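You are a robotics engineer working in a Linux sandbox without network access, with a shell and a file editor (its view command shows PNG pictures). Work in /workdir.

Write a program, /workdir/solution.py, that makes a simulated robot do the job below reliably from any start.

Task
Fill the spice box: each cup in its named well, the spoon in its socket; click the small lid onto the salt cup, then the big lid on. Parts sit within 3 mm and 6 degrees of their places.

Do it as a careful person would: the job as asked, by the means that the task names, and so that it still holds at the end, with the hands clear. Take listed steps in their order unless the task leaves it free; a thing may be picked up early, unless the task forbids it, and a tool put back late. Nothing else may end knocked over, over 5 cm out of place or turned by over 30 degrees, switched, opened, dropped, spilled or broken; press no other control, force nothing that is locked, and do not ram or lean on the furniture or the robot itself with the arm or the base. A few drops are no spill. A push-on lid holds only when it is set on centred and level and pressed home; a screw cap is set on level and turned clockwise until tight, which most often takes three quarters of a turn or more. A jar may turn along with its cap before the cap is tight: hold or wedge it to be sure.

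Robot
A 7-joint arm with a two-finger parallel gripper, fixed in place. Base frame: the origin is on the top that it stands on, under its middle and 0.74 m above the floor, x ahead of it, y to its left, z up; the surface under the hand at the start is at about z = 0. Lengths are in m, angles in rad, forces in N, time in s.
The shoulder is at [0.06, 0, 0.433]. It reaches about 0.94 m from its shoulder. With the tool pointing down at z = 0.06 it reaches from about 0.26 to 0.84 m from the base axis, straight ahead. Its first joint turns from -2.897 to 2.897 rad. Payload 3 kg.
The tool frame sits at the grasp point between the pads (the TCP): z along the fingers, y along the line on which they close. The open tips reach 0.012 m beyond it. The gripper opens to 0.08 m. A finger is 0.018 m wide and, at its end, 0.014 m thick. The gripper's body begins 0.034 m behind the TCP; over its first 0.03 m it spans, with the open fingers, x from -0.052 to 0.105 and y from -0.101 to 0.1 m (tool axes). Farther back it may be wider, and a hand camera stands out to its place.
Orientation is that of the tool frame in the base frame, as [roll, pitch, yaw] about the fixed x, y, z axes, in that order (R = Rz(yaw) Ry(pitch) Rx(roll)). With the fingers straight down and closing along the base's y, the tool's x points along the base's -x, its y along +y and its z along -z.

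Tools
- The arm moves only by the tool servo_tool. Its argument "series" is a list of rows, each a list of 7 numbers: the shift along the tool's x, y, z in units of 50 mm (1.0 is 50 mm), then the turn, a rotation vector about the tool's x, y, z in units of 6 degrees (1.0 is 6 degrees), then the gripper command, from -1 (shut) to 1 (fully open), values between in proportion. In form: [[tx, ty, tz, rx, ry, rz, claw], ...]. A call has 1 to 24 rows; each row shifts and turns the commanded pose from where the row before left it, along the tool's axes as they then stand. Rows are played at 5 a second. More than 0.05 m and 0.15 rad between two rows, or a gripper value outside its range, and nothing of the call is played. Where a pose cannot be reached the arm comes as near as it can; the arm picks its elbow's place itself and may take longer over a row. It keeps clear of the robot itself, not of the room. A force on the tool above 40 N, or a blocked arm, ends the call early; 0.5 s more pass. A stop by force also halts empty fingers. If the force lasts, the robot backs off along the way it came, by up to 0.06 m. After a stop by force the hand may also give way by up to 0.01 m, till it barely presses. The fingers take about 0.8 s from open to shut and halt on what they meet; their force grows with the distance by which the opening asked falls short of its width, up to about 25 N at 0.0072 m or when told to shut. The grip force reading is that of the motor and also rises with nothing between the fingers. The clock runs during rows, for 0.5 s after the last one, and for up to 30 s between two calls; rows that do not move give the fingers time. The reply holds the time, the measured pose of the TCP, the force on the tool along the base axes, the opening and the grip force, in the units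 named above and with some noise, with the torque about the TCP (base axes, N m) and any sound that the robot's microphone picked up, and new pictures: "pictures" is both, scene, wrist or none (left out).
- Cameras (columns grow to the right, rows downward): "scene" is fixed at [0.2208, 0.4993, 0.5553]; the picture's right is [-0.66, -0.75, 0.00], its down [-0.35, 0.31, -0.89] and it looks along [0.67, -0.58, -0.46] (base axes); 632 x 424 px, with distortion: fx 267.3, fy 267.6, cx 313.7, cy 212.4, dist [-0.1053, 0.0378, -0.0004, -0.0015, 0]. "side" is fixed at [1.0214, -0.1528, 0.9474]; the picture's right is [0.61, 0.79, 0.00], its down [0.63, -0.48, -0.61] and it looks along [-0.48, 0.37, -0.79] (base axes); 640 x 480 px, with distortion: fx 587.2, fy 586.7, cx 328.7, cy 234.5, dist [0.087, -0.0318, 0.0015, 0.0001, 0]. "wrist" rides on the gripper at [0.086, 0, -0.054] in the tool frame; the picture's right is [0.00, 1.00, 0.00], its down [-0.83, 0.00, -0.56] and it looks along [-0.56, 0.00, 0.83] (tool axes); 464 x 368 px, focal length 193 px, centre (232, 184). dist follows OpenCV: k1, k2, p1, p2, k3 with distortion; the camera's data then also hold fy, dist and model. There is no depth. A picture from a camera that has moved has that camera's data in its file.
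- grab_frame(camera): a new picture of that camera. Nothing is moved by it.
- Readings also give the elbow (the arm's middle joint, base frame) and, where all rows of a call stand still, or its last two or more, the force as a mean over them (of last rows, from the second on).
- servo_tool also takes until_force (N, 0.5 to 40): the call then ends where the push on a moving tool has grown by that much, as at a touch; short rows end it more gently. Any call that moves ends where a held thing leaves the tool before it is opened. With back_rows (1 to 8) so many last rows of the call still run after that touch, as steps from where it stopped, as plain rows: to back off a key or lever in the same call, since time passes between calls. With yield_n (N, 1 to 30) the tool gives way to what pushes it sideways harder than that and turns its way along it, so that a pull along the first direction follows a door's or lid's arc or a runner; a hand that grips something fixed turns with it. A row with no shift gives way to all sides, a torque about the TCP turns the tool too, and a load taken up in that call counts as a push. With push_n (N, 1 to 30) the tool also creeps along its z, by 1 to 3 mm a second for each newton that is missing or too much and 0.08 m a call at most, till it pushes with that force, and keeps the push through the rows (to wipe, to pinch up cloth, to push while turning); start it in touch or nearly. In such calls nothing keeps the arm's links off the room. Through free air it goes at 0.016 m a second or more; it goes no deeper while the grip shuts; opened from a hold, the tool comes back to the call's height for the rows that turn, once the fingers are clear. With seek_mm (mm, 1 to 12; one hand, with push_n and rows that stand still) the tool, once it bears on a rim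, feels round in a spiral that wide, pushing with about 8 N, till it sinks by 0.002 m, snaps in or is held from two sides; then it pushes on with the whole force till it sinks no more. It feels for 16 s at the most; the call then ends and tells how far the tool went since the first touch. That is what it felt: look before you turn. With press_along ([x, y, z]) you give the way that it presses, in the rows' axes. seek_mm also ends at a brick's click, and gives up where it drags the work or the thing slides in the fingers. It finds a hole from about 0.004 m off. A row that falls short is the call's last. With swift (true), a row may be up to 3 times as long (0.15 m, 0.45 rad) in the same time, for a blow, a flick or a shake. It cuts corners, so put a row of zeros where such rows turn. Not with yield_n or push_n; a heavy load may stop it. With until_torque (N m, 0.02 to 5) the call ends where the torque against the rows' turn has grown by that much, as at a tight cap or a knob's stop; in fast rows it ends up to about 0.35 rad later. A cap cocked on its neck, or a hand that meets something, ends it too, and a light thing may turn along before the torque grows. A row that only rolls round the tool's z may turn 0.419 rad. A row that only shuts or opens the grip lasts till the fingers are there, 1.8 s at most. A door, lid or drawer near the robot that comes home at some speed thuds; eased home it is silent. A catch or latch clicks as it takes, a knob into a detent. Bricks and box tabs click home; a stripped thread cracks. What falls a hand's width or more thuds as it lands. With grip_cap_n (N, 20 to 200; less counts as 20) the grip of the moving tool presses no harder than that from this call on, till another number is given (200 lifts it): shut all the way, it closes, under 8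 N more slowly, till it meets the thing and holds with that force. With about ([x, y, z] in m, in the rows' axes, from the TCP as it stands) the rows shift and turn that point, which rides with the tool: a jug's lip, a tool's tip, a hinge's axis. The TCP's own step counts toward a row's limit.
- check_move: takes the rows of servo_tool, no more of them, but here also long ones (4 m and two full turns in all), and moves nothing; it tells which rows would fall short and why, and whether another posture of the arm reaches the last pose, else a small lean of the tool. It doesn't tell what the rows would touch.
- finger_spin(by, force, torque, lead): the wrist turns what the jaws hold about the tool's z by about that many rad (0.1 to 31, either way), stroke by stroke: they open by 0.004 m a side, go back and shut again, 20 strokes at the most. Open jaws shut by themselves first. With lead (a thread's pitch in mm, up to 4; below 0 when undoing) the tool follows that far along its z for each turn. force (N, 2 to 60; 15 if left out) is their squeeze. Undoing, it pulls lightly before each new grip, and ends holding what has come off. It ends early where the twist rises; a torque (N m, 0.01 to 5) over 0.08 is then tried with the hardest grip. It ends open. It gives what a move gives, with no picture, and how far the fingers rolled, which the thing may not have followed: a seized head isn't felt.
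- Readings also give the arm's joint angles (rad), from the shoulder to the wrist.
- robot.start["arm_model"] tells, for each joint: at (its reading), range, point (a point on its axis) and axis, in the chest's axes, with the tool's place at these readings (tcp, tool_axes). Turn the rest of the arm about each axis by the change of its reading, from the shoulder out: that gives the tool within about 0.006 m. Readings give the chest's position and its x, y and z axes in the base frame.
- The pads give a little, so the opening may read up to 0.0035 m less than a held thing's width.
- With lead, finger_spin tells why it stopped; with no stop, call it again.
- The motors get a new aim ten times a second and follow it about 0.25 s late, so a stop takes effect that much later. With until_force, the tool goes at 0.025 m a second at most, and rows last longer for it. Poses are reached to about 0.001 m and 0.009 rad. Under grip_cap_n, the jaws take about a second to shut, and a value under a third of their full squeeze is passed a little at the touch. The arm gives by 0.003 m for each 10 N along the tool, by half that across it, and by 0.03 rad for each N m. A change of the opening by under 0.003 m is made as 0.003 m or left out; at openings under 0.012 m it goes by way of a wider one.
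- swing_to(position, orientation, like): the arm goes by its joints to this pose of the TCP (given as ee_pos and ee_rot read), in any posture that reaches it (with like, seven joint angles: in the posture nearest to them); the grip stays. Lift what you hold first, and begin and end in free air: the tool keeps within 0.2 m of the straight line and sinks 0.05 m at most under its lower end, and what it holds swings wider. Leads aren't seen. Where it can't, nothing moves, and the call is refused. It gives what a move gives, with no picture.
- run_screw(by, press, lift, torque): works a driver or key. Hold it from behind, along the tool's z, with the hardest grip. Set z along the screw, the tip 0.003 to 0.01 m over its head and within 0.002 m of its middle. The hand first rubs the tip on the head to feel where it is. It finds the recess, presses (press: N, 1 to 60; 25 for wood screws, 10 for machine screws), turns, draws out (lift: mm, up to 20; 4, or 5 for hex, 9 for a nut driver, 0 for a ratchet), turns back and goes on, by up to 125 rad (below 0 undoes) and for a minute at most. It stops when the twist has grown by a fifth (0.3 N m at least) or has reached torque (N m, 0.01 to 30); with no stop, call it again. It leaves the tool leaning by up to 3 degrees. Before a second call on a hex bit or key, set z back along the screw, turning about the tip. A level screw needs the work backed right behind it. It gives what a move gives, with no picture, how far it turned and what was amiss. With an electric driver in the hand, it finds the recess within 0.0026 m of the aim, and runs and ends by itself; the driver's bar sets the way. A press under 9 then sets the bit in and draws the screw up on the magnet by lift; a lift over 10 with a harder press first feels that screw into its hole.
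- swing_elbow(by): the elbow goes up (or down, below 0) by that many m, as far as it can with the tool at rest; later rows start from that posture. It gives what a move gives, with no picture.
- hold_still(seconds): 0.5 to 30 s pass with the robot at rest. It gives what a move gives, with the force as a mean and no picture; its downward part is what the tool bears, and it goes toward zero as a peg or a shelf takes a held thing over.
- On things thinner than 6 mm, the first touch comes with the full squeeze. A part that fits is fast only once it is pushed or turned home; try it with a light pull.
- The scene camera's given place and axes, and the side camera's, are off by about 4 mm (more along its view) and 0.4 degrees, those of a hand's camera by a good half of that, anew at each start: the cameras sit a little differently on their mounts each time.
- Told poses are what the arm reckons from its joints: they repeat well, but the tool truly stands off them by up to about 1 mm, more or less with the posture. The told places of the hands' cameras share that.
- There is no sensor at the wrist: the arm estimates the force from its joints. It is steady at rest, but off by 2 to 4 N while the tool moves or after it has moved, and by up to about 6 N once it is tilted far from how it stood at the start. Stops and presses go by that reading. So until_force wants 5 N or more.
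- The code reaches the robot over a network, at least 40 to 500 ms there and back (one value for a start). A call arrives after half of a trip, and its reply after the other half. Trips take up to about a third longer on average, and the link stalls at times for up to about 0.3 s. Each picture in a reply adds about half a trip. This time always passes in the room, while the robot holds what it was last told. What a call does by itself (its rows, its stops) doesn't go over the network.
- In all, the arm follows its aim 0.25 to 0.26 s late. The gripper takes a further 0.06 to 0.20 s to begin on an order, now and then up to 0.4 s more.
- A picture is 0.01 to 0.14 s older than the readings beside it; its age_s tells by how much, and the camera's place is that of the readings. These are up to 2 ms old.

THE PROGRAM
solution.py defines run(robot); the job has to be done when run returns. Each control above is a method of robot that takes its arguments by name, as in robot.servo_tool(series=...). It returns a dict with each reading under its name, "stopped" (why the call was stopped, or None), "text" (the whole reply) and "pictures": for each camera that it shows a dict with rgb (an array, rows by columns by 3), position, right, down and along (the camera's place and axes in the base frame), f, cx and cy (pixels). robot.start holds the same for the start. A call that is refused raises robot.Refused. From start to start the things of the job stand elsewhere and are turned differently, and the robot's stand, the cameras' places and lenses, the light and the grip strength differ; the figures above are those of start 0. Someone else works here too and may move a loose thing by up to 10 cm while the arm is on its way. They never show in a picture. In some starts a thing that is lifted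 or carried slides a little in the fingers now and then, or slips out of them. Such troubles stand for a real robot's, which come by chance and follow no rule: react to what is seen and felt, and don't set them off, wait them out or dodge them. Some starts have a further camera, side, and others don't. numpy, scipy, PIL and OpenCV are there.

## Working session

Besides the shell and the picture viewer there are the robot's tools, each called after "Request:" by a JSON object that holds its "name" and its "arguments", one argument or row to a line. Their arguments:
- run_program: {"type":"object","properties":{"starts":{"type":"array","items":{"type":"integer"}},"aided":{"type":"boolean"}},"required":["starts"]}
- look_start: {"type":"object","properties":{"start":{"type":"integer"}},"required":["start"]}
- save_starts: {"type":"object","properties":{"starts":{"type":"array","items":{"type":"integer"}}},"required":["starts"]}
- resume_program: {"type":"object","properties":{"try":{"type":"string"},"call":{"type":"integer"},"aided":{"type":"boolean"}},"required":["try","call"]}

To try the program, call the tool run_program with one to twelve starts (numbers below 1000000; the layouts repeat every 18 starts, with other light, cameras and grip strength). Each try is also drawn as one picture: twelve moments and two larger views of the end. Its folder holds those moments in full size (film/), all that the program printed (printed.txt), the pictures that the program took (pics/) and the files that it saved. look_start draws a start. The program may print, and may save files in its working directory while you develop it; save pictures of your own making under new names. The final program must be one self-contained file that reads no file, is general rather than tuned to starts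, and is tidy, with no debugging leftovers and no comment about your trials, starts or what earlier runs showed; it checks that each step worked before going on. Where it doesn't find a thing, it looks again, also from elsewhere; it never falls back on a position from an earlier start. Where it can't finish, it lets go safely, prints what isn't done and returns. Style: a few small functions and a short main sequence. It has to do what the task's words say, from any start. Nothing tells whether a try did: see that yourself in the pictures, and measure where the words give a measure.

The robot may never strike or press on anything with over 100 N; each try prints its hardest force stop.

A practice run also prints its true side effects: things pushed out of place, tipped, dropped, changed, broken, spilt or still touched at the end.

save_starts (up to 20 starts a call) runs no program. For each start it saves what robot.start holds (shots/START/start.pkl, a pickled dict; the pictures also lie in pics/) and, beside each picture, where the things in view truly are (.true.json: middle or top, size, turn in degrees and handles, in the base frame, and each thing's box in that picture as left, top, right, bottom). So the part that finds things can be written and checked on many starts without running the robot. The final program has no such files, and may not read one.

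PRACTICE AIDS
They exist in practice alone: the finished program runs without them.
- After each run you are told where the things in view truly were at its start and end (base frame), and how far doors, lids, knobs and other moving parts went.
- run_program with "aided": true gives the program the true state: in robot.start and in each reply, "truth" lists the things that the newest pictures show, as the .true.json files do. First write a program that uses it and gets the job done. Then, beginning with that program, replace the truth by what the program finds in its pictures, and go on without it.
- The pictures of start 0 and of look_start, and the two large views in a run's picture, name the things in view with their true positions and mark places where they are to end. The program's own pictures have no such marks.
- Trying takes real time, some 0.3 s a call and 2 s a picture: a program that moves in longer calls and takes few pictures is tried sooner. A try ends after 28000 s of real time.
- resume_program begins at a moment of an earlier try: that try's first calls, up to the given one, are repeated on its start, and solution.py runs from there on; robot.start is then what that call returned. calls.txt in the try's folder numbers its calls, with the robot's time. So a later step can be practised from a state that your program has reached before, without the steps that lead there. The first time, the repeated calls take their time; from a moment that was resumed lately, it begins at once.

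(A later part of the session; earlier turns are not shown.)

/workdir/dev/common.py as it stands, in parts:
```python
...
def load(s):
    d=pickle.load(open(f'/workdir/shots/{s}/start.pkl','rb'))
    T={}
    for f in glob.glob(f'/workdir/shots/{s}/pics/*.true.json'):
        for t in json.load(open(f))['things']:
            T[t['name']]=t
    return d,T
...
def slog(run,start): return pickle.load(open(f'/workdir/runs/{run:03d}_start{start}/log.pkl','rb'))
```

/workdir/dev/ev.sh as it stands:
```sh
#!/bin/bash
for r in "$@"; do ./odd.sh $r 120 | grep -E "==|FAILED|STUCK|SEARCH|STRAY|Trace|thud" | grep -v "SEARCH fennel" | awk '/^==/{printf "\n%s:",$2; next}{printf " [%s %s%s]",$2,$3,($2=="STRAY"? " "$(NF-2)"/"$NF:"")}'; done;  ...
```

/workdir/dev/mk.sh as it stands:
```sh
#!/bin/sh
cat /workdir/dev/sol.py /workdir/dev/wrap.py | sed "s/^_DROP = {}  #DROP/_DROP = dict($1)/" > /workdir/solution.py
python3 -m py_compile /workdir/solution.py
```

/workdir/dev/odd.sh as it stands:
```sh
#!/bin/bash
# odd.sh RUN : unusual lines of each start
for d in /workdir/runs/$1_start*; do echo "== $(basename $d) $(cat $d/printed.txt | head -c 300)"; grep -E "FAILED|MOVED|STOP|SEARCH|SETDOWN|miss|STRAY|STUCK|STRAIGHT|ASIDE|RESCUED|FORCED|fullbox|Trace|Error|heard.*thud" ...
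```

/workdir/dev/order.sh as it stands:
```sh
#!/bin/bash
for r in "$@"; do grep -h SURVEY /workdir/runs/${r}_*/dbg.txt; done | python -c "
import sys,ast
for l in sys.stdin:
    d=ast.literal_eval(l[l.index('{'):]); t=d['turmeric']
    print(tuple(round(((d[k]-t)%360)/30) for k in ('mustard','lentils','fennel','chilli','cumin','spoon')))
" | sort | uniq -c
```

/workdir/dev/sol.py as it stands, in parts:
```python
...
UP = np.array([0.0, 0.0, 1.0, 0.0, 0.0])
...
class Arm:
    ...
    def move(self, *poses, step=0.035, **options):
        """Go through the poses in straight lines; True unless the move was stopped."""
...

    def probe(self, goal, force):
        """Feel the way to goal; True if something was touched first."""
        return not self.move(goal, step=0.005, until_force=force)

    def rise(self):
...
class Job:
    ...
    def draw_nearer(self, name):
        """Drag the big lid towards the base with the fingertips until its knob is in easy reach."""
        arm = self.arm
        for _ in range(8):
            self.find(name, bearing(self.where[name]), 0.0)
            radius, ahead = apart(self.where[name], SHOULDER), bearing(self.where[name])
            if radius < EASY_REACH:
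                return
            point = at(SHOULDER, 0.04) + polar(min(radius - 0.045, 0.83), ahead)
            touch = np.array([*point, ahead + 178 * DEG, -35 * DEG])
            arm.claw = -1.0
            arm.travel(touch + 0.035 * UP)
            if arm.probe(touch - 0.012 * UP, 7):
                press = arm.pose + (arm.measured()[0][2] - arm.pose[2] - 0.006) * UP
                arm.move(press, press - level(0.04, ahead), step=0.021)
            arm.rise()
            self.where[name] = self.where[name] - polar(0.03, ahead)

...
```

```bash
cd /workdir/dev; ./order.sh 039; ./ev.sh 039; grep -h -A3 FAKED ../runs/039_*/dbg.txt | cut -c1-130 | head -50; echo; grep -n -B8 -A8 "STOP" ../runs/039_start194/dbg.txt | cut -c1-200
```

```text
      6 (2, 4, 6, 8, 10, 3)

039_start189: [SEARCH spoon] [box FAILED] [STRAY turmeric 1/0] [STRAY turmeric 1/0] [box FAILED] [box FAILED] [box FAILED] [pick FAILED]
039_start190: [box FAILED] [box FAILED]
039_start191: [box FAILED] [pick FAILED] [box FAILED]
039_start192: [box FAILED] [pick FAILED]
039_start193: [SEARCH spoon] [box FAILED] [seat FAILED] [in_place FAILED] [box FAILED]
039_start194: [box FAILED] [box FAILED] [box FAILED]
  82.1   FAKED box [0.0684 0.0432 0.    ] 120.80906578724215
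  86.8   box FAILED [0.6086 0.2862] 171.74 err [67.6 42.2] sup 0.20
  89.0   STOP stopped in row 4: the held thing left the tool; the commanded pose is now the measured one [0.5846, 0.297, 0.1704]
  89.0   resync [0.5846 0.297  0.1704] h+16 t+0 r0.603 [ 0.2  0.6  0.3  2.  -0.3  0.6 -0.1]
--
 318.9   FAKED box [0.0379 0.03   0.    ] -7.060384145642927
 324.1   box FAILED [0.5781 0.273 ] 43.88 err [37.1 29. ] sup 0.22
 330.8   box ok [0.5401 0.2429] 51.00 err [-0.9 -1.1] sup 0.91
 330.8   fullbox
--
 474.9   FAKED box [-0.0006 -0.0178  0.    ] 10.11403395938717
 483.8   box FAILED [0.5395 0.2244] 60.91 err [ -1.5 -19.6] sup 0.25
 490.5   box ok [0.54   0.2429] 50.84 err [-1.  -1.1] sup 0.88
 490.5   fullbox
--
 619.4   FAKED box [ 0.0353 -0.0498  0.    ] -13.406855005917281
 624.0   box FAILED [0.5751 0.1938] 37.44 err [ 34.1 -50.2] sup 0.23
 630.9   box ok [0.5399 0.243 ] 50.89 err [-1.1 -1. ] sup 0.89
 630.9   fullbox
--
 123.6   FAKED box [-0.01   -0.0056  0.    ] 14.241167940815492
 128.7   box FAILED [0.5457 0.1354] 60.73 err [-10.3  -5.6] sup 0.33
 140.2   box ok [0.556  0.1411] 46.58 err [0.  0.1] sup 0.91
 140.2   fullbox
--
 200.6   FAKED box [0.0573 0.0495 0.    ] 4.648322959219588
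 206.3   box FAILED [0.6135 0.1905] 51.19 err [57.5 49.5] sup 0.35
 212.9   box ok [0.5559 0.1413] 46.60 err [-0.1  0.3] sup 0.89
 212.9   fullbox
--
  48.6   FAKED box [0.0446 0.0056 0.    ] -7.125999673246121
  52.8   box FAILED [0.5671 0.3185] 41.68 err [44.1  5.5] sup 0.18
  57.9   box ok [0.5228 0.3129] 48.86 err [-0.2 -0.1] sup 0.89
  57.9   fullbox
--
 312.5   FAKED box [0.0192 0.0071 0.    ] -8.789225288713604
 316.1   box FAILED [0.5412 0.3191] 39.71 err [19.2  6.1] sup 0.30
 321.0   box ok [0.5221 0.3126] 48.42 err [ 0.1 -0.4] sup 0.92
 321.0   fullbox
--
 120.5   FAKED box [0.0202 0.014  0.    ] -2.2284495400273343
 125.2   box FAILED [0.3355 0.2913] 199.02 err [19.5 13.3] sup 0.18
 130.8   box ok [0.3152 0.2776] 201.32 err [-0.8 -0.4] sup 0.91
 130.8   fullbox
--
 202.0   FAKED box [0.0122 0.0085 0.    ] -8.342287991933528
 207.0   box FAILED [0.3458 0.3139] 175.61 err [11.8  7.9] sup 0.23
 212.7   box ok [0.3339 0.3049] 183.79 err [-0.1 -1.1] sup 0.87
 212.7   fullbox
--

68- 294.5 PART small lid [ 0.3521 -0.318   0.014 ] err [ 0.1 -0. ] sup 0.96
69- 303.0   pick ok [ 0.3521 -0.318   0.028 ] h+20 t+0 r0.432 off [  1.7   0.  -14.5] q [-1.3  0.5  0.3  2.5 -0.8  0.2  0.3]
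70- 306.8   box ok [ 0.5577 -0.2575] 357.41 err [-0.3  0.5] sup 0.77
71- 310.3   heard snap
72- 311.9     poke ok [ 0.1 -0.3 -0.4]
73- 314.0   seat ok [ 0.5583 -0.2574  0.066 ] h+19 t+0 r0.561
74- 316.6   box ok [ 0.5582 -0.2578] 357.28 err [0.2 0.2] sup 0.85
75- 316.6   in_place ok sup 1.00 [0.557, -0.258, 0.053] 0
76: 330.7   STOP stopped in row 9: the force on the tool passed its limit at 40 N (the readings are from af [0.811, -0.2485, 0.04]
77- 330.7   resync [ 0.811  -0.2485  0.04  ] h+178 t-35 r0.791 [-0.7  1.4  0.5  1.1 -1.5  0.2 -2.2]
78- 332.0   MOVED big lid [0.852, -0.262, 0.024] [0.829, -0.253, 0.024]
79- 341.7   drawn r 0.813
80- 345.1   box ok [ 0.5582 -0.258 ] 357.14 err [0.2 0. ] sup 0.92
81- 345.1   fullbox
82- 352.7 PART big lid [ 0.8292 -0.2532  0.02  ] err [ 0.2 -0.2] sup 0.81
83- 366.8   pick ok [ 0.8292 -0.2532  0.0451] h+0 t+20 r0.810 off [ -0.6   0.  -25. ] q [-0.6  1.3  0.4  1.1 -0.6  0.5  0.3]
84- 374.9   heard snap
```

```bash
cd /workdir/dev; python - <<'EOF'
from common import *
L=slog(39,194)
for e in L:
    if 'draw_nearer' in e['tag']:
        print(e['n'],e['t'],e['opts'],np.round(e['ee_pos'],4),np.round(e['ft_force'],1),e['pose'][:3].round(4),np.round(e['joint angles'],2),(e['stopped'] or '')[:200])
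print()
for d in sorted(glob.glob('/workdir/runs/03[3-9]*/log.pkl')):
    L=pickle.load(open(d,'rb'))
    for i,e in enumerate(L):
        if 'draw_nearer' in e['tag'] and e['opts'].get('until_force'):
            n=L[i+1]
            print(d.split('/')[-2],np.round(L[i-1]['ft_force'],0),np.round(e['ee_pos'],3),np.round(e['ft_force'],0),'->',np.round(n['ee_pos'],3),np.round(n['ft_force'],0),np.round(e['joint angles'],1)[[3,4,5]],(e['stopped'] or '')[:18])
EOF
```

```text
164 319.4 {} [ 0.804  -0.2351  0.1914] [-2.   2.7  1.9] [ 0.804  -0.2341  0.1926] [-0.58  1.14  0.51  0.99 -0.52  1.13  0.2 ] 
165 320.3 {'pictures': 'wrist'} [ 0.8038 -0.235   0.1915] [-2.4  3.2  0. ] [ 0.804  -0.2341  0.1926] [-0.59  1.14  0.51  1.   -0.52  1.12  0.2 ] 
166 326.3 {} [ 0.81   -0.2469  0.1342] [-1.3  0.5  2.4] [ 0.8108 -0.2474  0.075 ] [-0.67  1.12  0.5   1.32 -1.3   0.6  -1.81] 
167 328.2 {} [ 0.8107 -0.2489  0.0748] [-2.1 -0.5  0. ] [ 0.8108 -0.2474  0.075 ] [-0.74  1.31  0.5   1.22 -1.45  0.26 -2.17] 
168 330.7 {'until_force': 7} [ 0.811  -0.2485  0.04  ] [-3.5  1.   0.3] [ 0.8108 -0.2474  0.028 ] [-0.71  1.4   0.47  1.13 -1.45  0.23 -2.17] stopped in row 9: the force on the tool passed its limit at 40 N (the readings are from after the stop); the commanded pose is now the measured one
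169 332.0 {} [ 0.7763 -0.2368  0.0399] [ 4.  -1.2 10. ] [ 0.773 -0.236  0.034] [-0.68  1.28  0.34  1.28 -1.66  0.14 -1.85] 
170 333.4 {} [ 0.7732 -0.2367  0.0905] [-2.1  0.5  0.5] [ 0.773 -0.236  0.09 ] [-0.73  1.14  0.39  1.43 -1.6   0.18 -1.91] 
171 338.9 {} [ 0.7822 -0.2383  0.1803] [-3.2  3.9  0.3] [ 0.8008 -0.2441  0.1926] [-0.57  1.14  0.49  0.98 -0.54  1.23 -0.36] 
172 340.8 {} [ 0.8011 -0.2447  0.1922] [-2.9  1.1 -2.3] [ 0.8008 -0.2441  0.1926] [-0.56  1.12  0.43  1.   -0.43  1.11  0.17] 
173 341.7 {'pictures': 'wrist'} [ 0.8011 -0.2448  0.1927] [-2.8  2.  -0.3] [ 0.8008 -0.2441  0.1926] [-0.56  1.12  0.43  1.   -0.43  1.11  0.16] 

033_start126 [ 0. -0.  1.] [0.776 0.387 0.04 ] [-2. -0.  2.] -> [0.743 0.369 0.04 ] [1. 2. 7.] [ 1.  -1.   0.2] stopped in row 10:
034_start132 [ 2. -0.  1.] [0.748 0.427 0.04 ] [ 0. -0.  2.] -> [0.716 0.406 0.04 ] [4. 2. 8.] [ 1.1 -0.9  0.1] stopped in row 10:
035_start140 [ 1. -2.  2.] [ 0.812 -0.247  0.039] [ 1. -2.  2.] -> [ 0.775 -0.236  0.039] [ 4. -3.  9.] [ 1.3 -0.3 -0. ] stopped in row 10:
035_start144 [-1. -2. -1.] [0.776 0.382 0.04 ] [-1. -2. -0.] -> [0.743 0.364 0.04 ] [4. 0. 8.] [ 1.  -1.3  0.3] stopped in row 9: 
035_start144 [ 0. -2. -0.] [0.767 0.379 0.04 ] [-0. -2. -1.] -> [0.735 0.36  0.04 ] [ 4. -0.  6.] [ 1.1 -1.3  0.2] stopped in row 9: 
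035_start150 [ 2. -2.  1.] [0.746 0.429 0.04 ] [ 3. -1.  2.] -> [0.714 0.408 0.04 ] [6. 3. 8.] [ 1.1 -0.9  0.1] stopped in row 9: 
035_start150 [3. 1. 2.] [0.732 0.416 0.04 ] [ 2. -1.  2.] -> [0.7   0.397 0.04 ] [ 6.  2. 10.] [ 1.2 -0.9  0.1] stopped in row 10:
036_start158 [-4.  1.  0.] [ 0.808 -0.251  0.04 ] [-3.  0.  1.] -> [ 0.774 -0.239  0.04 ] [ 0. -1. 10.] [ 1.1 -1.4  0.2] stopped in row 9: 
037_start168 [-2.  1.  1.] [0.744 0.426 0.04 ] [-2.  1.  3.] -> [0.714 0.406 0.039] [3. 3. 9.] [ 1.1 -1.   0.1] stopped in row 9: 
037_start168 [-1.  0.  1.] [0.734 0.421 0.04 ] [1. 1. 1.] -> [0.702 0.401 0.04 ] [3. 2. 9.] [ 1.2 -1.   0.1] stopped in row 10:
037_start176 [ 0. -1.  2.] [ 0.81  -0.249  0.04 ] [ 0. -1.  3.] -> [ 0.774 -0.237  0.04 ] [ 4. -2. 11.] [ 1.1 -1.4  0.2] stopped in row 10:
038_start180 [-2. -1. -1.] [0.776 0.389 0.04 ] [-2.  0.  2.] -> [0.743 0.37  0.04 ] [1. 1. 9.] [ 1.  -1.3  0.3] stopped in row 10:
038_start180 [-2. -0.  1.] [0.759 0.378 0.04 ] [-4. -0.  0.] -> [0.727 0.36  0.04 ] [1. 1. 9.] [ 1.1 -1.3  0.2] stopped in row 9: 
038_start186 [-1.  2.  1.] [0.748 0.428 0.04 ] [1. 2. 0.] -> [0.716 0.409 0.04 ] [4. 5. 8.] [ 1.1 -0.9  0.1] stopped in row 10:
039_start189 [ 1. -2.  1.] [0.7   0.472 0.039] [ 1. -2.  0.] -> [0.67  0.45  0.039] [3. 1. 9.] [ 1.2 -0.4 -0. ] stopped in row 9: 
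039_start194 [-2. -0.  0.] [ 0.811 -0.248  0.04 ] [-4.  1.  0.] -> [ 0.776 -0.237  0.04 ] [ 4. -1. 10.] [ 1.1 -1.5  0.2] stopped in row 9: 
```

```bash
cd /workdir/dev; python - <<'EOF'
s=open('sol.py').read()
def rep(a,b):
    global s
    assert s.count(a)==1,(s.count(a),a)
    s=s.replace(a,b)
rep('''    def probe(self, goal, force):
        """Feel the way to goal; True if something was touched first."""
        return not self.move(goal, step=0.005, until_force=force)
''','''    def probe(self, goal, force, step=0.005):
        """Feel the way to goal; True if something was touched first."""
        return not self.move(goal, step=step, until_force=force)
''')
rep("if arm.probe(touch - 0.012 * UP, 7):","if arm.probe(touch - 0.012 * UP, 7, step=0.0025):")
open('sol.py','w').write(s)
EOF
cp sol.py sol_v11.py; ./mk.sh ""
```

```text
(no output)
```

Request:
{"name": "run_program", "arguments": {
  "starts": [302,306,312,320,323,327,331,336,337,339,340,343],
  "aided": true
}}

```text
start 302: the program ran to its end; ended at 345 s after 182 calls; force stops 0; side effects: none; picture: runs/040_start302/film.png
truly, at the start (base frame, m): spice box middle [0.558, -0.258, 0.027], turned -3.0 degrees; salt cup middle [0.183, -0.306, 0.026], turned -3.0 degrees; turmeric cup middle [0.358, -0.22, 0.026], turned -3.0 degrees; mustard cup middle [0.098, -0.301, 0.026], turned -3.0 degrees; lentils cup middle [0.273, -0.215, 0.026], turned -3.0 degrees; fennel cup middle [0.103, -0.206, 0.026], turned -3.0 degrees; chilli cup middle [0.188, -0.21, 0.026], turned -3.0 degrees; cumin cup middle [0.267, -0.311, 0.026], turned -3.0 degrees; spice spoon middle [0.405, -0.271, 0.032], turned -3.0 degrees; small lid middle [0.352, -0.318, 0.015], turned -3.0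 degrees; big lid middle [0.852, -0.262, 0.024], turned 6.0 degrees; blue tray middle [0.24, -0.261, 0.014], turned -3.0 degrees
truly, at the end (base frame, m): spice box middle [0.557, -0.258, 0.027], turned -3.0 degrees; salt cup middle [0.558, -0.257, 0.028], turned 37.0 degrees; turmeric cup middle [0.624, -0.261, 0.028], turned 7.0 degrees; mustard cup middle [0.594, -0.201, 0.028], turned 57.0 degrees; lentils cup middle [0.527, -0.198, 0.028], turned 17.0 degrees; fennel cup middle [0.49, -0.254, 0.028], turned 45.0 degrees; chilli cup middle [0.52, -0.314, 0.028], turned 52.0 degrees; cumin cup middle [0.588, -0.317, 0.028], turned 29.0 degrees; spice spoon middle [0.561, -0.172, 0.034], turned -3.0 degrees; small lid middle [0.558, -0.257, 0.053], turned 17.0 degrees; big lid middle [0.557, -0.258, 0.068], turned -144.0 degrees; blue tray middle [0.24, -0.261, 0.014], turned -3.0 degrees

start 306: the program ran to its end; ended at 362 s after 183 calls; force stops 0; side effects: none; picture: runs/040_start306/film.png
truly, at the start (base frame, m): spice box middle [0.553, 0.28, 0.027], turned 46.0 degrees; salt cup middle [0.37, -0.073, 0.026], turned 45.0 degrees; turmeric cup middle [0.422, 0.115, 0.026], turned 45.0 degrees; mustard cup middle [0.31, -0.133, 0.026], turned 45.0 degrees; lentils cup middle [0.362, 0.055, 0.026], turned 45.0 degrees; fennel cup middle [0.242, -0.065, 0.026], turned 45.0 degrees; chilli cup middle [0.302, -0.005, 0.026], turned 45.0 degrees; cumin cup middle [0.43, -0.013, 0.026], turned 45.0 degrees; spice spoon middle [0.491, 0.117, 0.032], turned 45.0 degrees; small lid middle [0.491, 0.046, 0.015], turned 45.0 degrees; big lid middle [0.813, 0.408, 0.024], turned 33.0 degrees
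truly, at the end (base frame, m): spice box middle [0.552, 0.281, 0.027], turned 46.0 degrees; salt cup middle [0.552, 0.281, 0.028], turned 90.0 degrees; turmeric cup middle [0.598, 0.329, 0.028], turned 60.0 degrees; mustard cup middle [0.533, 0.345, 0.028], turned 110.0 degrees; lentils cup middle [0.487, 0.297, 0.028], turned 70.0 degrees; fennel cup middle [0.505, 0.232, 0.028], turned 110.0 degrees; chilli cup middle [0.571, 0.216, 0.028], turned 111.0 degrees; cumin cup middle [0.617, 0.265, 0.028], turned 70.0 degrees; spice spoon middle [0.49, 0.34, 0.034], turned 47.0 degrees; small lid middle [0.552, 0.281, 0.053], turned 70.0 degrees; big lid middle [0.552, 0.281, 0.068], turned -122.0 degrees; blue tray middle [0.375, 0.0, 0.014], turned 45.0 degrees

start 312: the program ran to its end; ended at 416 s after 213 calls; force stops 0; side effects: none; picture: runs/040_start312/film.png
truly, at the start (base frame, m): spice box middle [0.548, 0.282, 0.027], turned 50.0 degrees; salt cup middle [0.334, -0.037, 0.026], turned 45.0 degrees; turmeric cup middle [0.387, 0.151, 0.026], turned 45.0 degrees; mustard cup middle [0.274, -0.098, 0.026], turned 45.0 degrees; lentils cup middle [0.327, 0.091, 0.026], turned 45.0 degrees; fennel cup middle [0.206, -0.03, 0.026], turned 45.0 degrees; chilli cup middle [0.267, 0.03, 0.026], turned 45.0 degrees; cumin cup middle [0.395, 0.023, 0.026], turned 45.0 degrees; spice spoon middle [0.456, 0.152, 0.032], turned 45.0 degrees; small lid middle [0.456, 0.081, 0.015], turned 45.0 degrees; big lid middle [0.782, 0.448, 0.024], turned 36.0 degrees; blue tray middle [0.339, 0.035, 0.014], turned 45.0 degrees
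truly, at the end (base frame, m): spice box middle [0.547, 0.282, 0.027], turned 50.0 degrees; salt cup middle [0.548, 0.282, 0.028], turned 86.0 degrees; turmeric cup middle [0.591, 0.334, 0.028], turned 43.0 degrees; mustard cup middle [0.524, 0.344, 0.028], turned 50.0 degrees; lentils cup middle [0.481, 0.293, 0.028], turned 59.0 degrees; fennel cup middle [0.505, 0.23, 0.028], turned -76.0 degrees; chilli cup middle [0.571, 0.219, 0.028], turned 135.0 degrees; cumin cup middle [0.613, 0.271, 0.028], turned 70.0 degrees; spice spoon middle [0.481, 0.336, 0.034], turned 51.0 degrees; small lid middle [0.548, 0.282, 0.053], turned 65.0 degrees; big lid middle [0.547, 0.282, 0.068], turned 36.0 degrees; blue tray middle [0.34, 0.035, 0.014], turned 45.0 degrees

start 320: the program ran to its end; ended at 467 s after 219 calls; force stops 0; side effects: none; picture: runs/040_start320/film.png
truly, at the start (base frame, m): spice box middle [0.558, -0.258, 0.027], turned -3.0 degrees; salt cup middle [0.183, -0.306, 0.026], turned -3.0 degrees; turmeric cup middle [0.358, -0.22, 0.026], turned -3.0 degrees; mustard cup middle [0.098, -0.301, 0.026], turned -3.0 degrees; lentils cup middle [0.273, -0.215, 0.026], turned -3.0 degrees; fennel cup middle [0.103, -0.206, 0.026], turned -3.0 degrees; chilli cup middle [0.188, -0.21, 0.026], turned -3.0 degrees; cumin cup middle [0.268, -0.311, 0.026], turned -3.0 degrees; spice spoon middle [0.405, -0.271, 0.032], turned -3.0 degrees; small lid middle [0.352, -0.318, 0.015], turned -3.0 degrees; big lid middle [0.852, -0.262, 0.024], turned 6.0 degrees
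truly, at the end (base frame, m): spice box middle [0.557, -0.257, 0.027], turned -3.0 degrees; salt cup middle [0.557, -0.257, 0.028], turned 37.0 degrees; turmeric cup middle [0.625, -0.261, 0.028], turned 7.0 degrees; mustard cup middle [0.594, -0.2, 0.028], turned 54.0 degrees; lentils cup middle [0.528, -0.198, 0.028], turned 20.0 degrees; fennel cup middle [0.49, -0.254, 0.028], turned 46.0 degrees; chilli cup middle [0.521, -0.314, 0.028], turned 57.0 degrees; cumin cup middle [0.588, -0.317, 0.028], turned -49.0 degrees; spice spoon middle [0.562, -0.172, 0.034], turned -4.0 degrees; small lid middle [0.557, -0.257, 0.053], turned 17.0 degrees; big lid middle [0.557, -0.257, 0.068], turned 13.0 degrees; blue tray middle [0.24, -0.261, 0.014], turned -3.0 degrees

start 323: the program ran to its end; ended at 418 s after 195 calls; force stops 0; side effects: none; picture: runs/040_start323/film.png
truly, at the start (base frame, m): spice box middle [0.257, -0.519, 0.027], turned -40.0 degrees; salt cup middle [-0.073, -0.299, 0.026], turned -45.0 degrees; turmeric cup middle [0.115, -0.351, 0.026], turned -45.0 degrees; mustard cup middle [-0.133, -0.239, 0.026], turned -45.0 degrees; lentils cup middle [0.055, -0.291, 0.026], turned -45.0 degrees; fennel cup middle [-0.065, -0.171, 0.026], turned -45.0 degrees; chilli cup middle [-0.005, -0.231, 0.026], turned -45.0 degrees; cumin cup middle [-0.013, -0.359, 0.026], turned -45.0 degrees; spice spoon middle [0.117, -0.421, 0.032], turned -45.0 degrees; small lid middle [0.046, -0.421, 0.015], turned -45.0 degrees; big lid middle [0.424, -0.734, 0.024], turned -32.0 degrees; blue tray middle [0.0, -0.304, 0.014], turned -45.0 degrees
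truly, at the end (base frame, m): spice box middle [0.258, -0.519, 0.027], turned -40.0 degrees; salt cup middle [0.258, -0.519, 0.028], turned -1.0 degrees; turmeric cup middle [0.31, -0.562, 0.028], turned -36.0 degrees; mustard cup middle [0.321, -0.497, 0.028], turned 20.0 degrees; lentils cup middle [0.27, -0.453, 0.028], turned -21.0 degrees; fennel cup middle [0.207, -0.475, 0.028], turned 9.0 degrees; chilli cup middle [0.195, -0.543, 0.028], turned -103.0 degrees; cumin cup middle [0.247, -0.585, 0.028], turned -15.0 degrees; spice spoon middle [0.313, -0.453, 0.034], turned -40.0 degrees; small lid middle [0.258, -0.519, 0.053], turned -20.0 degrees; big lid middle [0.258, -0.519, 0.068], turned 177.0 degrees; blue tray middle [0.0, -0.304, 0.014], turned -45.0 degrees

start 327: the program ran to its end; ended at 317 s after 166 calls; force stops 0; side effects: none; picture: runs/040_start327/film.png
truly, at the start (base frame, m): spice box middle [0.35, 0.04, 0.027], turned 140.0 degrees; salt cup middle [0.705, -0.188, 0.026], turned 131.0 degrees; turmeric cup middle [0.521, -0.124, 0.026], turned 131.0 degrees; mustard cup middle [0.761, -0.252, 0.026], turned 131.0 degrees; lentils cup middle [0.577, -0.188, 0.026], turned 131.0 degrees; fennel cup middle [0.689, -0.316, 0.026], turned 131.0 degrees; chilli cup middle [0.633, -0.252, 0.026], turned 131.0 degrees; cumin cup middle [0.649, -0.125, 0.026], turned 131.0 degrees; spice spoon middle [0.524, -0.055, 0.032], turned 131.0 degrees; small lid middle [0.594, -0.059, 0.015], turned 131.0 degrees; big lid middle [0.165, 0.271, 0.024], turned 123.0 degrees
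truly, at the end (base frame, m): spice box middle [0.348, 0.041, 0.027], turned 140.0 degrees; salt cup middle [0.348, 0.041, 0.028], turned 157.0 degrees; turmeric cup middle [0.297, 0.085, 0.028], turned 167.0 degrees; mustard cup middle [0.284, 0.018, 0.028], turned 82.0 degrees; lentils cup middle [0.336, -0.025, 0.028], turned 147.0 degrees; fennel cup middle [0.4, -0.002, 0.028], turned 157.0 degrees; chilli cup middle [0.411, 0.065, 0.028], turned 167.0 degrees; cumin cup middle [0.359, 0.106, 0.028], turned 162.0 degrees; spice spoon middle [0.293, -0.024, 0.034], turned 140.0 degrees; small lid middle [0.348, 0.041, 0.053], turned 147.0 degrees; big lid middle [0.348, 0.041, 0.068], turned -15.0 degrees; blue tray middle [0.632, -0.179, 0.014], turned 131.0 degrees

start 331: the program ran to its end; ended at 416 s after 210 calls; force stops 0; side effects: none; picture: runs/040_start331/film.png
truly, at the start (base frame, m): spice box middle [0.505, -0.258, 0.027], turned -1.0 degrees; salt cup middle [0.093, -0.358, 0.026], turned -2.0 degrees; turmeric cup middle [0.267, -0.269, 0.026], turned -2.0 degrees; mustard cup middle [0.008, -0.355, 0.026], turned -2.0 degrees; lentils cup middle [0.182, -0.266, 0.026], turned -2.0 degrees; fennel cup middle [0.012, -0.259, 0.026], turned -2.0 degrees; chilli cup middle [0.097, -0.262, 0.026], turned -2.0 degrees; cumin cup middle [0.178, -0.362, 0.026], turned -2.0 degrees; spice spoon middle [0.315, -0.319, 0.032], turned -2.0 degrees; small lid middle [0.263, -0.367, 0.015], turned -2.0 degrees; big lid middle [0.77, -0.272, 0.024], turned -9.0 degrees; blue tray middle [0.15, -0.312, 0.014], turned -2.0 degrees
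truly, at the end (base frame, m): spice box middle [0.504, -0.258, 0.027], turned -2.0 degrees; salt cup middle [0.505, -0.258, 0.028], turned 53.0 degrees; turmeric cup middle [0.572, -0.26, 0.028], turned 22.0 degrees; mustard cup middle [0.54, -0.201, 0.028], turned 73.0 degrees; lentils cup middle [0.472, -0.198, 0.028], turned 32.0 degrees; fennel cup middle [0.437, -0.255, 0.028], turned 63.0 degrees; chilli cup middle [0.469, -0.314, 0.028], turned 39.0 degrees; cumin cup middle [0.536, -0.317, 0.028], turned 37.0 degrees; spice spoon middle [0.507, -0.171, 0.034], turned -1.0 degrees; small lid middle [0.505, -0.258, 0.053], turned 28.0 degrees; big lid middle [0.504, -0.258, 0.068], turned -20.0 degrees; blue tray middle [0.15, -0.313, 0.014], turned -2.0 degrees

start 336: the program ran to its end; ended at 436 s after 187 calls; force stops 0; side effects: none; picture: runs/040_start336/film.png
truly, at the start (base frame, m): spice box middle [0.316, 0.278, 0.027], turned -159.0 degrees; salt cup middle [0.724, 0.356, 0.026], turned 174.0 degrees; turmeric cup middle [0.545, 0.277, 0.026], turned 174.0 degrees; mustard cup middle [0.808, 0.347, 0.026], turned 174.0 degrees; lentils cup middle [0.629, 0.269, 0.026], turned 174.0 degrees; fennel cup middle [0.799, 0.252, 0.026], turned 174.0 degrees; chilli cup middle [0.714, 0.26, 0.026], turned 174.0 degrees; cumin cup middle [0.639, 0.364, 0.026], turned 174.0 degrees; spice spoon middle [0.5, 0.33, 0.032], turned 174.0 degrees; small lid middle [0.555, 0.375, 0.015], turned 174.0 degrees; big lid middle [0.023, 0.31, 0.024], turned 173.0 degrees; blue tray middle [0.664, 0.313, 0.014], turned 174.0 degrees
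truly, at the end (base frame, m): spice box middle [0.315, 0.278, 0.027], turned -158.0 degrees; salt cup middle [0.315, 0.278, 0.028], turned 137.0 degrees; turmeric cup middle [0.253, 0.252, 0.028], turned -161.0 degrees; mustard cup middle [0.305, 0.211, 0.028], turned 55.0 degrees; lentils cup middle [0.368, 0.236, 0.028], turned -175.0 degrees; fennel cup middle [0.377, 0.303, 0.028], turned -165.0 degrees; chilli cup middle [0.324, 0.345, 0.028], turned -152.0 degrees; cumin cup middle [0.263, 0.319, 0.028], turned -160.0 degrees; spice spoon middle [0.347, 0.198, 0.034], turned -158.0 degrees; small lid middle [0.315, 0.278, 0.053], turned -176.0 degrees; big lid middle [0.315, 0.278, 0.068], turned -1.0 degrees; blue tray middle [0.664, 0.315, 0.014], turned 174.0 degrees

start 337: the program ran to its end; ended at 366 s after 187 calls; force stops 0; side effects: none; picture: runs/040_start337/film.png
truly, at the start (base frame, m): spice box middle [0.334, 0.306, 0.027], turned -176.0 degrees; salt cup middle [0.72, 0.372, 0.026], turned -175.0 degrees; turmeric cup middle [0.559, 0.262, 0.026], turned -175.0 degrees; mustard cup middle [0.804, 0.38, 0.026], turned -175.0 degrees; lentils cup middle [0.644, 0.269, 0.026], turned -175.0 degrees; fennel cup middle [0.813, 0.285, 0.026], turned -175.0 degrees; chilli cup middle [0.728, 0.277, 0.026], turned -175.0 degrees; cumin cup middle [0.635, 0.365, 0.026], turned -175.0 degrees; spice spoon middle [0.505, 0.305, 0.032], turned -175.0 degrees; small lid middle [0.55, 0.359, 0.015], turned -175.0 degrees; big lid middle [0.06, 0.293, 0.024], turned 173.0 degrees; blue tray middle [0.669, 0.32, 0.014], turned -175.0 degrees
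truly, at the end (base frame, m): spice box middle [0.332, 0.305, 0.027], turned -176.0 degrees; salt cup middle [0.332, 0.305, 0.028], turned -155.0 degrees; turmeric cup middle [0.265, 0.301, 0.028], turned 131.0 degrees; mustard cup middle [0.302, 0.245, 0.028], turned 47.0 degrees; lentils cup middle [0.37, 0.249, 0.028], turned -160.0 degrees; fennel cup middle [0.4, 0.31, 0.028], turned -175.0 degrees; chilli cup middle [0.361, 0.365, 0.028], turned -142.0 degrees; cumin cup middle [0.294, 0.36, 0.028], turned -154.0 degrees; spice spoon middle [0.338, 0.22, 0.034], turned -175.0 degrees; small lid middle [0.332, 0.305, 0.053], turned -165.0 degrees; big lid middle [0.332, 0.305, 0.068], turned -17.0 degrees; blue tray middle [0.669, 0.32, 0.014], turned -175.0 degrees

start 339: the program ran to its end; ended at 388 s after 170 calls; force stops 0; side effects: none; picture: runs/040_start339/film.png
truly, at the start (base frame, m): spice box middle [0.26, 0.492, 0.027], turned 91.0 degrees; salt cup middle [0.363, 0.11, 0.026], turned 90.0 degrees; turmeric cup middle [0.267, 0.28, 0.026], turned 90.0 degrees; mustard cup middle [0.363, 0.025, 0.026], turned 90.0 degrees; lentils cup middle [0.267, 0.195, 0.026], turned 90.0 degrees; fennel cup middle [0.267, 0.025, 0.026], turned 90.0 degrees; chilli cup middle [0.267, 0.11, 0.026], turned 90.0 degrees; cumin cup middle [0.363, 0.195, 0.026], turned 90.0 degrees; spice spoon middle [0.315, 0.33, 0.032], turned 90.0 degrees; small lid middle [0.365, 0.28, 0.015], turned 90.0 degrees; big lid middle [0.289, 0.76, 0.024], turned 106.0 degrees
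truly, at the end (base frame, m): spice box middle [0.261, 0.492, 0.027], turned 91.0 degrees; salt cup middle [0.261, 0.491, 0.028], turned 140.0 degrees; turmeric cup middle [0.259, 0.559, 0.028], turned 101.0 degrees; mustard cup middle [0.202, 0.524, 0.028], turned 160.0 degrees; lentils cup middle [0.203, 0.457, 0.028], turned 105.0 degrees; fennel cup middle [0.262, 0.424, 0.028], turned 169.0 degrees; chilli cup middle [0.32, 0.459, 0.028], turned 157.0 degrees; cumin cup middle [0.318, 0.526, 0.028], turned 115.0 degrees; spice spoon middle [0.174, 0.489, 0.034], turned 92.0 degrees; small lid middle [0.261, 0.491, 0.053], turned 113.0 degrees; big lid middle [0.261, 0.492, 0.068], turned 101.0 degrees; blue tray middle [0.316, 0.165, 0.014], turned 90.0 degrees

start 340: the program ran to its end; ended at 526 s after 237 calls; force stops 0; side effects: none; picture: runs/040_start340/film.png
truly, at the start (base frame, m): spice box middle [0.544, 0.225, 0.027], turned 38.0 degrees; salt cup middle [0.324, -0.12, 0.026], turned 47.0 degrees; turmeric cup middle [0.371, 0.07, 0.026], turned 47.0 degrees; mustard cup middle [0.266, -0.182, 0.026], turned 47.0 degrees; lentils cup middle [0.312, 0.008, 0.026], turned 47.0 degrees; fennel cup middle [0.196, -0.116, 0.026], turned 47.0 degrees; chilli cup middle [0.254, -0.054, 0.026], turned 47.0 degrees; cumin cup middle [0.382, -0.058, 0.026], turned 47.0 degrees; spice spoon middle [0.44, 0.074, 0.032], turned 47.0 degrees; small lid middle [0.442, 0.003, 0.015], turned 47.0 degrees; big lid middle [0.753, 0.406, 0.024], turned 43.0 degrees
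truly, at the end (base frame, m): spice box middle [0.543, 0.224, 0.027], turned 38.0 degrees; salt cup middle [0.543, 0.223, 0.028], turned 98.0 degrees; turmeric cup middle [0.595, 0.265, 0.028], turned -39.0 degrees; mustard cup middle [0.533, 0.29, 0.028], turned 121.0 degrees; lentils cup middle [0.48, 0.249, 0.028], turned 76.0 degrees; fennel cup middle [0.49, 0.183, 0.028], turned 91.0 degrees; chilli cup middle [0.552, 0.158, 0.028], turned 117.0 degrees; cumin cup middle [0.605, 0.199, 0.028], turned 74.0 degrees; spice spoon middle [0.49, 0.292, 0.034], turned 38.0 degrees; small lid middle [0.543, 0.223, 0.053], turned 72.0 degrees; big lid middle [0.543, 0.224, 0.068], turned 36.0 degrees; blue tray middle [0.327, -0.047, 0.014], turned 47.0 degrees

start 343: the program ran to its end; ended at 343 s after 190 calls; force stops 0; side effects: none; picture: runs/040_start343/film.png
truly, at the start (base frame, m): spice box middle [0.28, 0.496, 0.027], turned 80.0 degrees; salt cup middle [0.363, 0.11, 0.026], turned 90.0 degrees; turmeric cup middle [0.267, 0.28, 0.026], turned 90.0 degrees; mustard cup middle [0.363, 0.025, 0.026], turned 90.0 degrees; lentils cup middle [0.267, 0.195, 0.026], turned 90.0 degrees; fennel cup middle [0.267, 0.025, 0.026], turned 90.0 degrees; chilli cup middle [0.267, 0.11, 0.026], turned 90.0 degrees; cumin cup middle [0.363, 0.195, 0.026], turned 90.0 degrees; spice spoon middle [0.315, 0.33, 0.032], turned 90.0 degrees; small lid middle [0.365, 0.28, 0.015], turned 90.0 degrees; big lid middle [0.276, 0.784, 0.024], turned 92.0 degrees; blue tray middle [0.315, 0.165, 0.014], turned 90.0 degrees
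truly, at the end (base frame, m): spice box middle [0.28, 0.497, 0.027], turned 80.0 degrees; salt cup middle [0.28, 0.496, 0.028], turned 135.0 degrees; turmeric cup middle [0.291, 0.564, 0.028], turned 105.0 degrees; mustard cup middle [0.228, 0.539, 0.028], turned 159.0 degrees; lentils cup middle [0.217, 0.474, 0.028], turned 81.0 degrees; fennel cup middle [0.269, 0.431, 0.028], turned 160.0 degrees; chilli cup middle [0.332, 0.454, 0.028], turned 155.0 degrees; cumin cup middle [0.343, 0.521, 0.028], turned 119.0 degrees; spice spoon middle [0.195, 0.511, 0.034], turned 81.0 degrees; small lid middle [0.28, 0.496, 0.053], turned 115.0 degrees; big lid middle [0.28, 0.497, 0.068], turned -63.0 degrees; blue tray middle [0.315, 0.165, 0.014], turned 90.0 degrees
```

```bash
cd /workdir/dev; ls ../runs/040_start302/film | head -40 | xargs; ls ../runs/040_start302/pics | head -5 | xargs; cat > chk.py <<'EOF'
# each part's last seen true place against its place in the box (as the box stood in the same picture)
from common import *
import sys
G={'salt cup':(0,0,.028),'turmeric cup':(.0667,0,.028),'mustard cup':(.0667,60,.028),'lentils cup':(.0667,120,.028),'fennel cup':(.0667,180,.028),'chilli cup':(.0667,240,.028),'cumin cup':(.0667,300,.028),'spice spoon':(.0857,90,.034),'small lid':(0,0,.053),'big lid':(0,0,.068)}
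n=0; worst=[]
for r in sys.argv[1:]:
  for d in sorted(glob.glob(f'/workdir/runs/{r}_*/log.pkl')):
    L=[e for e in pickle.load(open(d,'rb')) if 'truth' in e]; n+=1
    before=[e for e in L if e['tag'].startswith('measure_box')][-1]['truth']; out={}
    for k,(o,a,z) in G.items():
        T=L[-1]['truth'] if k=='big lid' else before; b=T['spice box']; a=np.radians(a+b['yaw'])
        out[k]=np.linalg.norm(np.array(T[k]['centre'])-[b['centre'][0]+o*np.cos(a),b['centre'][1]+o*np.sin(a),z])*1000
    k=max(out,key=out.get); worst.append((round(out[k],1),k,d.split('/')[-2]))
print(n,[(float(a),b,c) for a,b,c in sorted(worst)[::-1][:5]])
EOF
python chk.py 040; python chk.py 034 036 037 038 039; ./order.sh 040; ./ev.sh 040
```

```text
00_0s.png 01_12s.png 02_40s.png 03_58s.png 04_84s.png 05_104s.png 06_133s.png 07_161s.png 08_204s.png 09_242s.png 10_305s.png 11_345s.png
000_scene.json 000_scene.png 000_side.json 000_side.png 000_wrist.json
12 [(1.9, 'lentils cup', '040_start323'), (1.8, 'chilli cup', '040_start339'), (1.8, 'chilli cup', '040_start312'), (1.6, 'spice spoon', '040_start336'), (1.6, 'mustard cup', '040_start327')]
54 [(133.2, 'chilli cup', '038_start189'), (2.2, 'turmeric cup', '037_start174'), (2.1, 'mustard cup', '039_start193'), (2.1, 'mustard cup', '034_start139'), (2.1, 'lentils cup', '038_start188')]
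     12 (2, 4, 6, 8, 10, 3)

040_start302:
040_start306:
040_start312:
040_start320: [pick FAILED] [STRAY big 1/0]
040_start323: [STRAY turmeric 2/0]
040_start327:
040_start331: [STRAY big 1/0]
040_start336: [pick FAILED]
040_start337: [SEARCH spoon] [pick FAILED] [in_place FAILED]
040_start339:
040_start340: [pick FAILED] [STRAY turmeric 1/0] [STRAY turmeric 1/0]
040_start343: [pick FAILED]
```

```bash
cd /workdir; cp dev/sol.py solution.py; python -m py_compile solution.py; grep -n -i -E "truth|open\(|pickle|debug|start [0-9]" solution.py; grep -c "print(" solution.py; md5sum solution.py
```

```text
1
e1cd070204a8ddf028e8e6c3ed8a509f  solution.py
```

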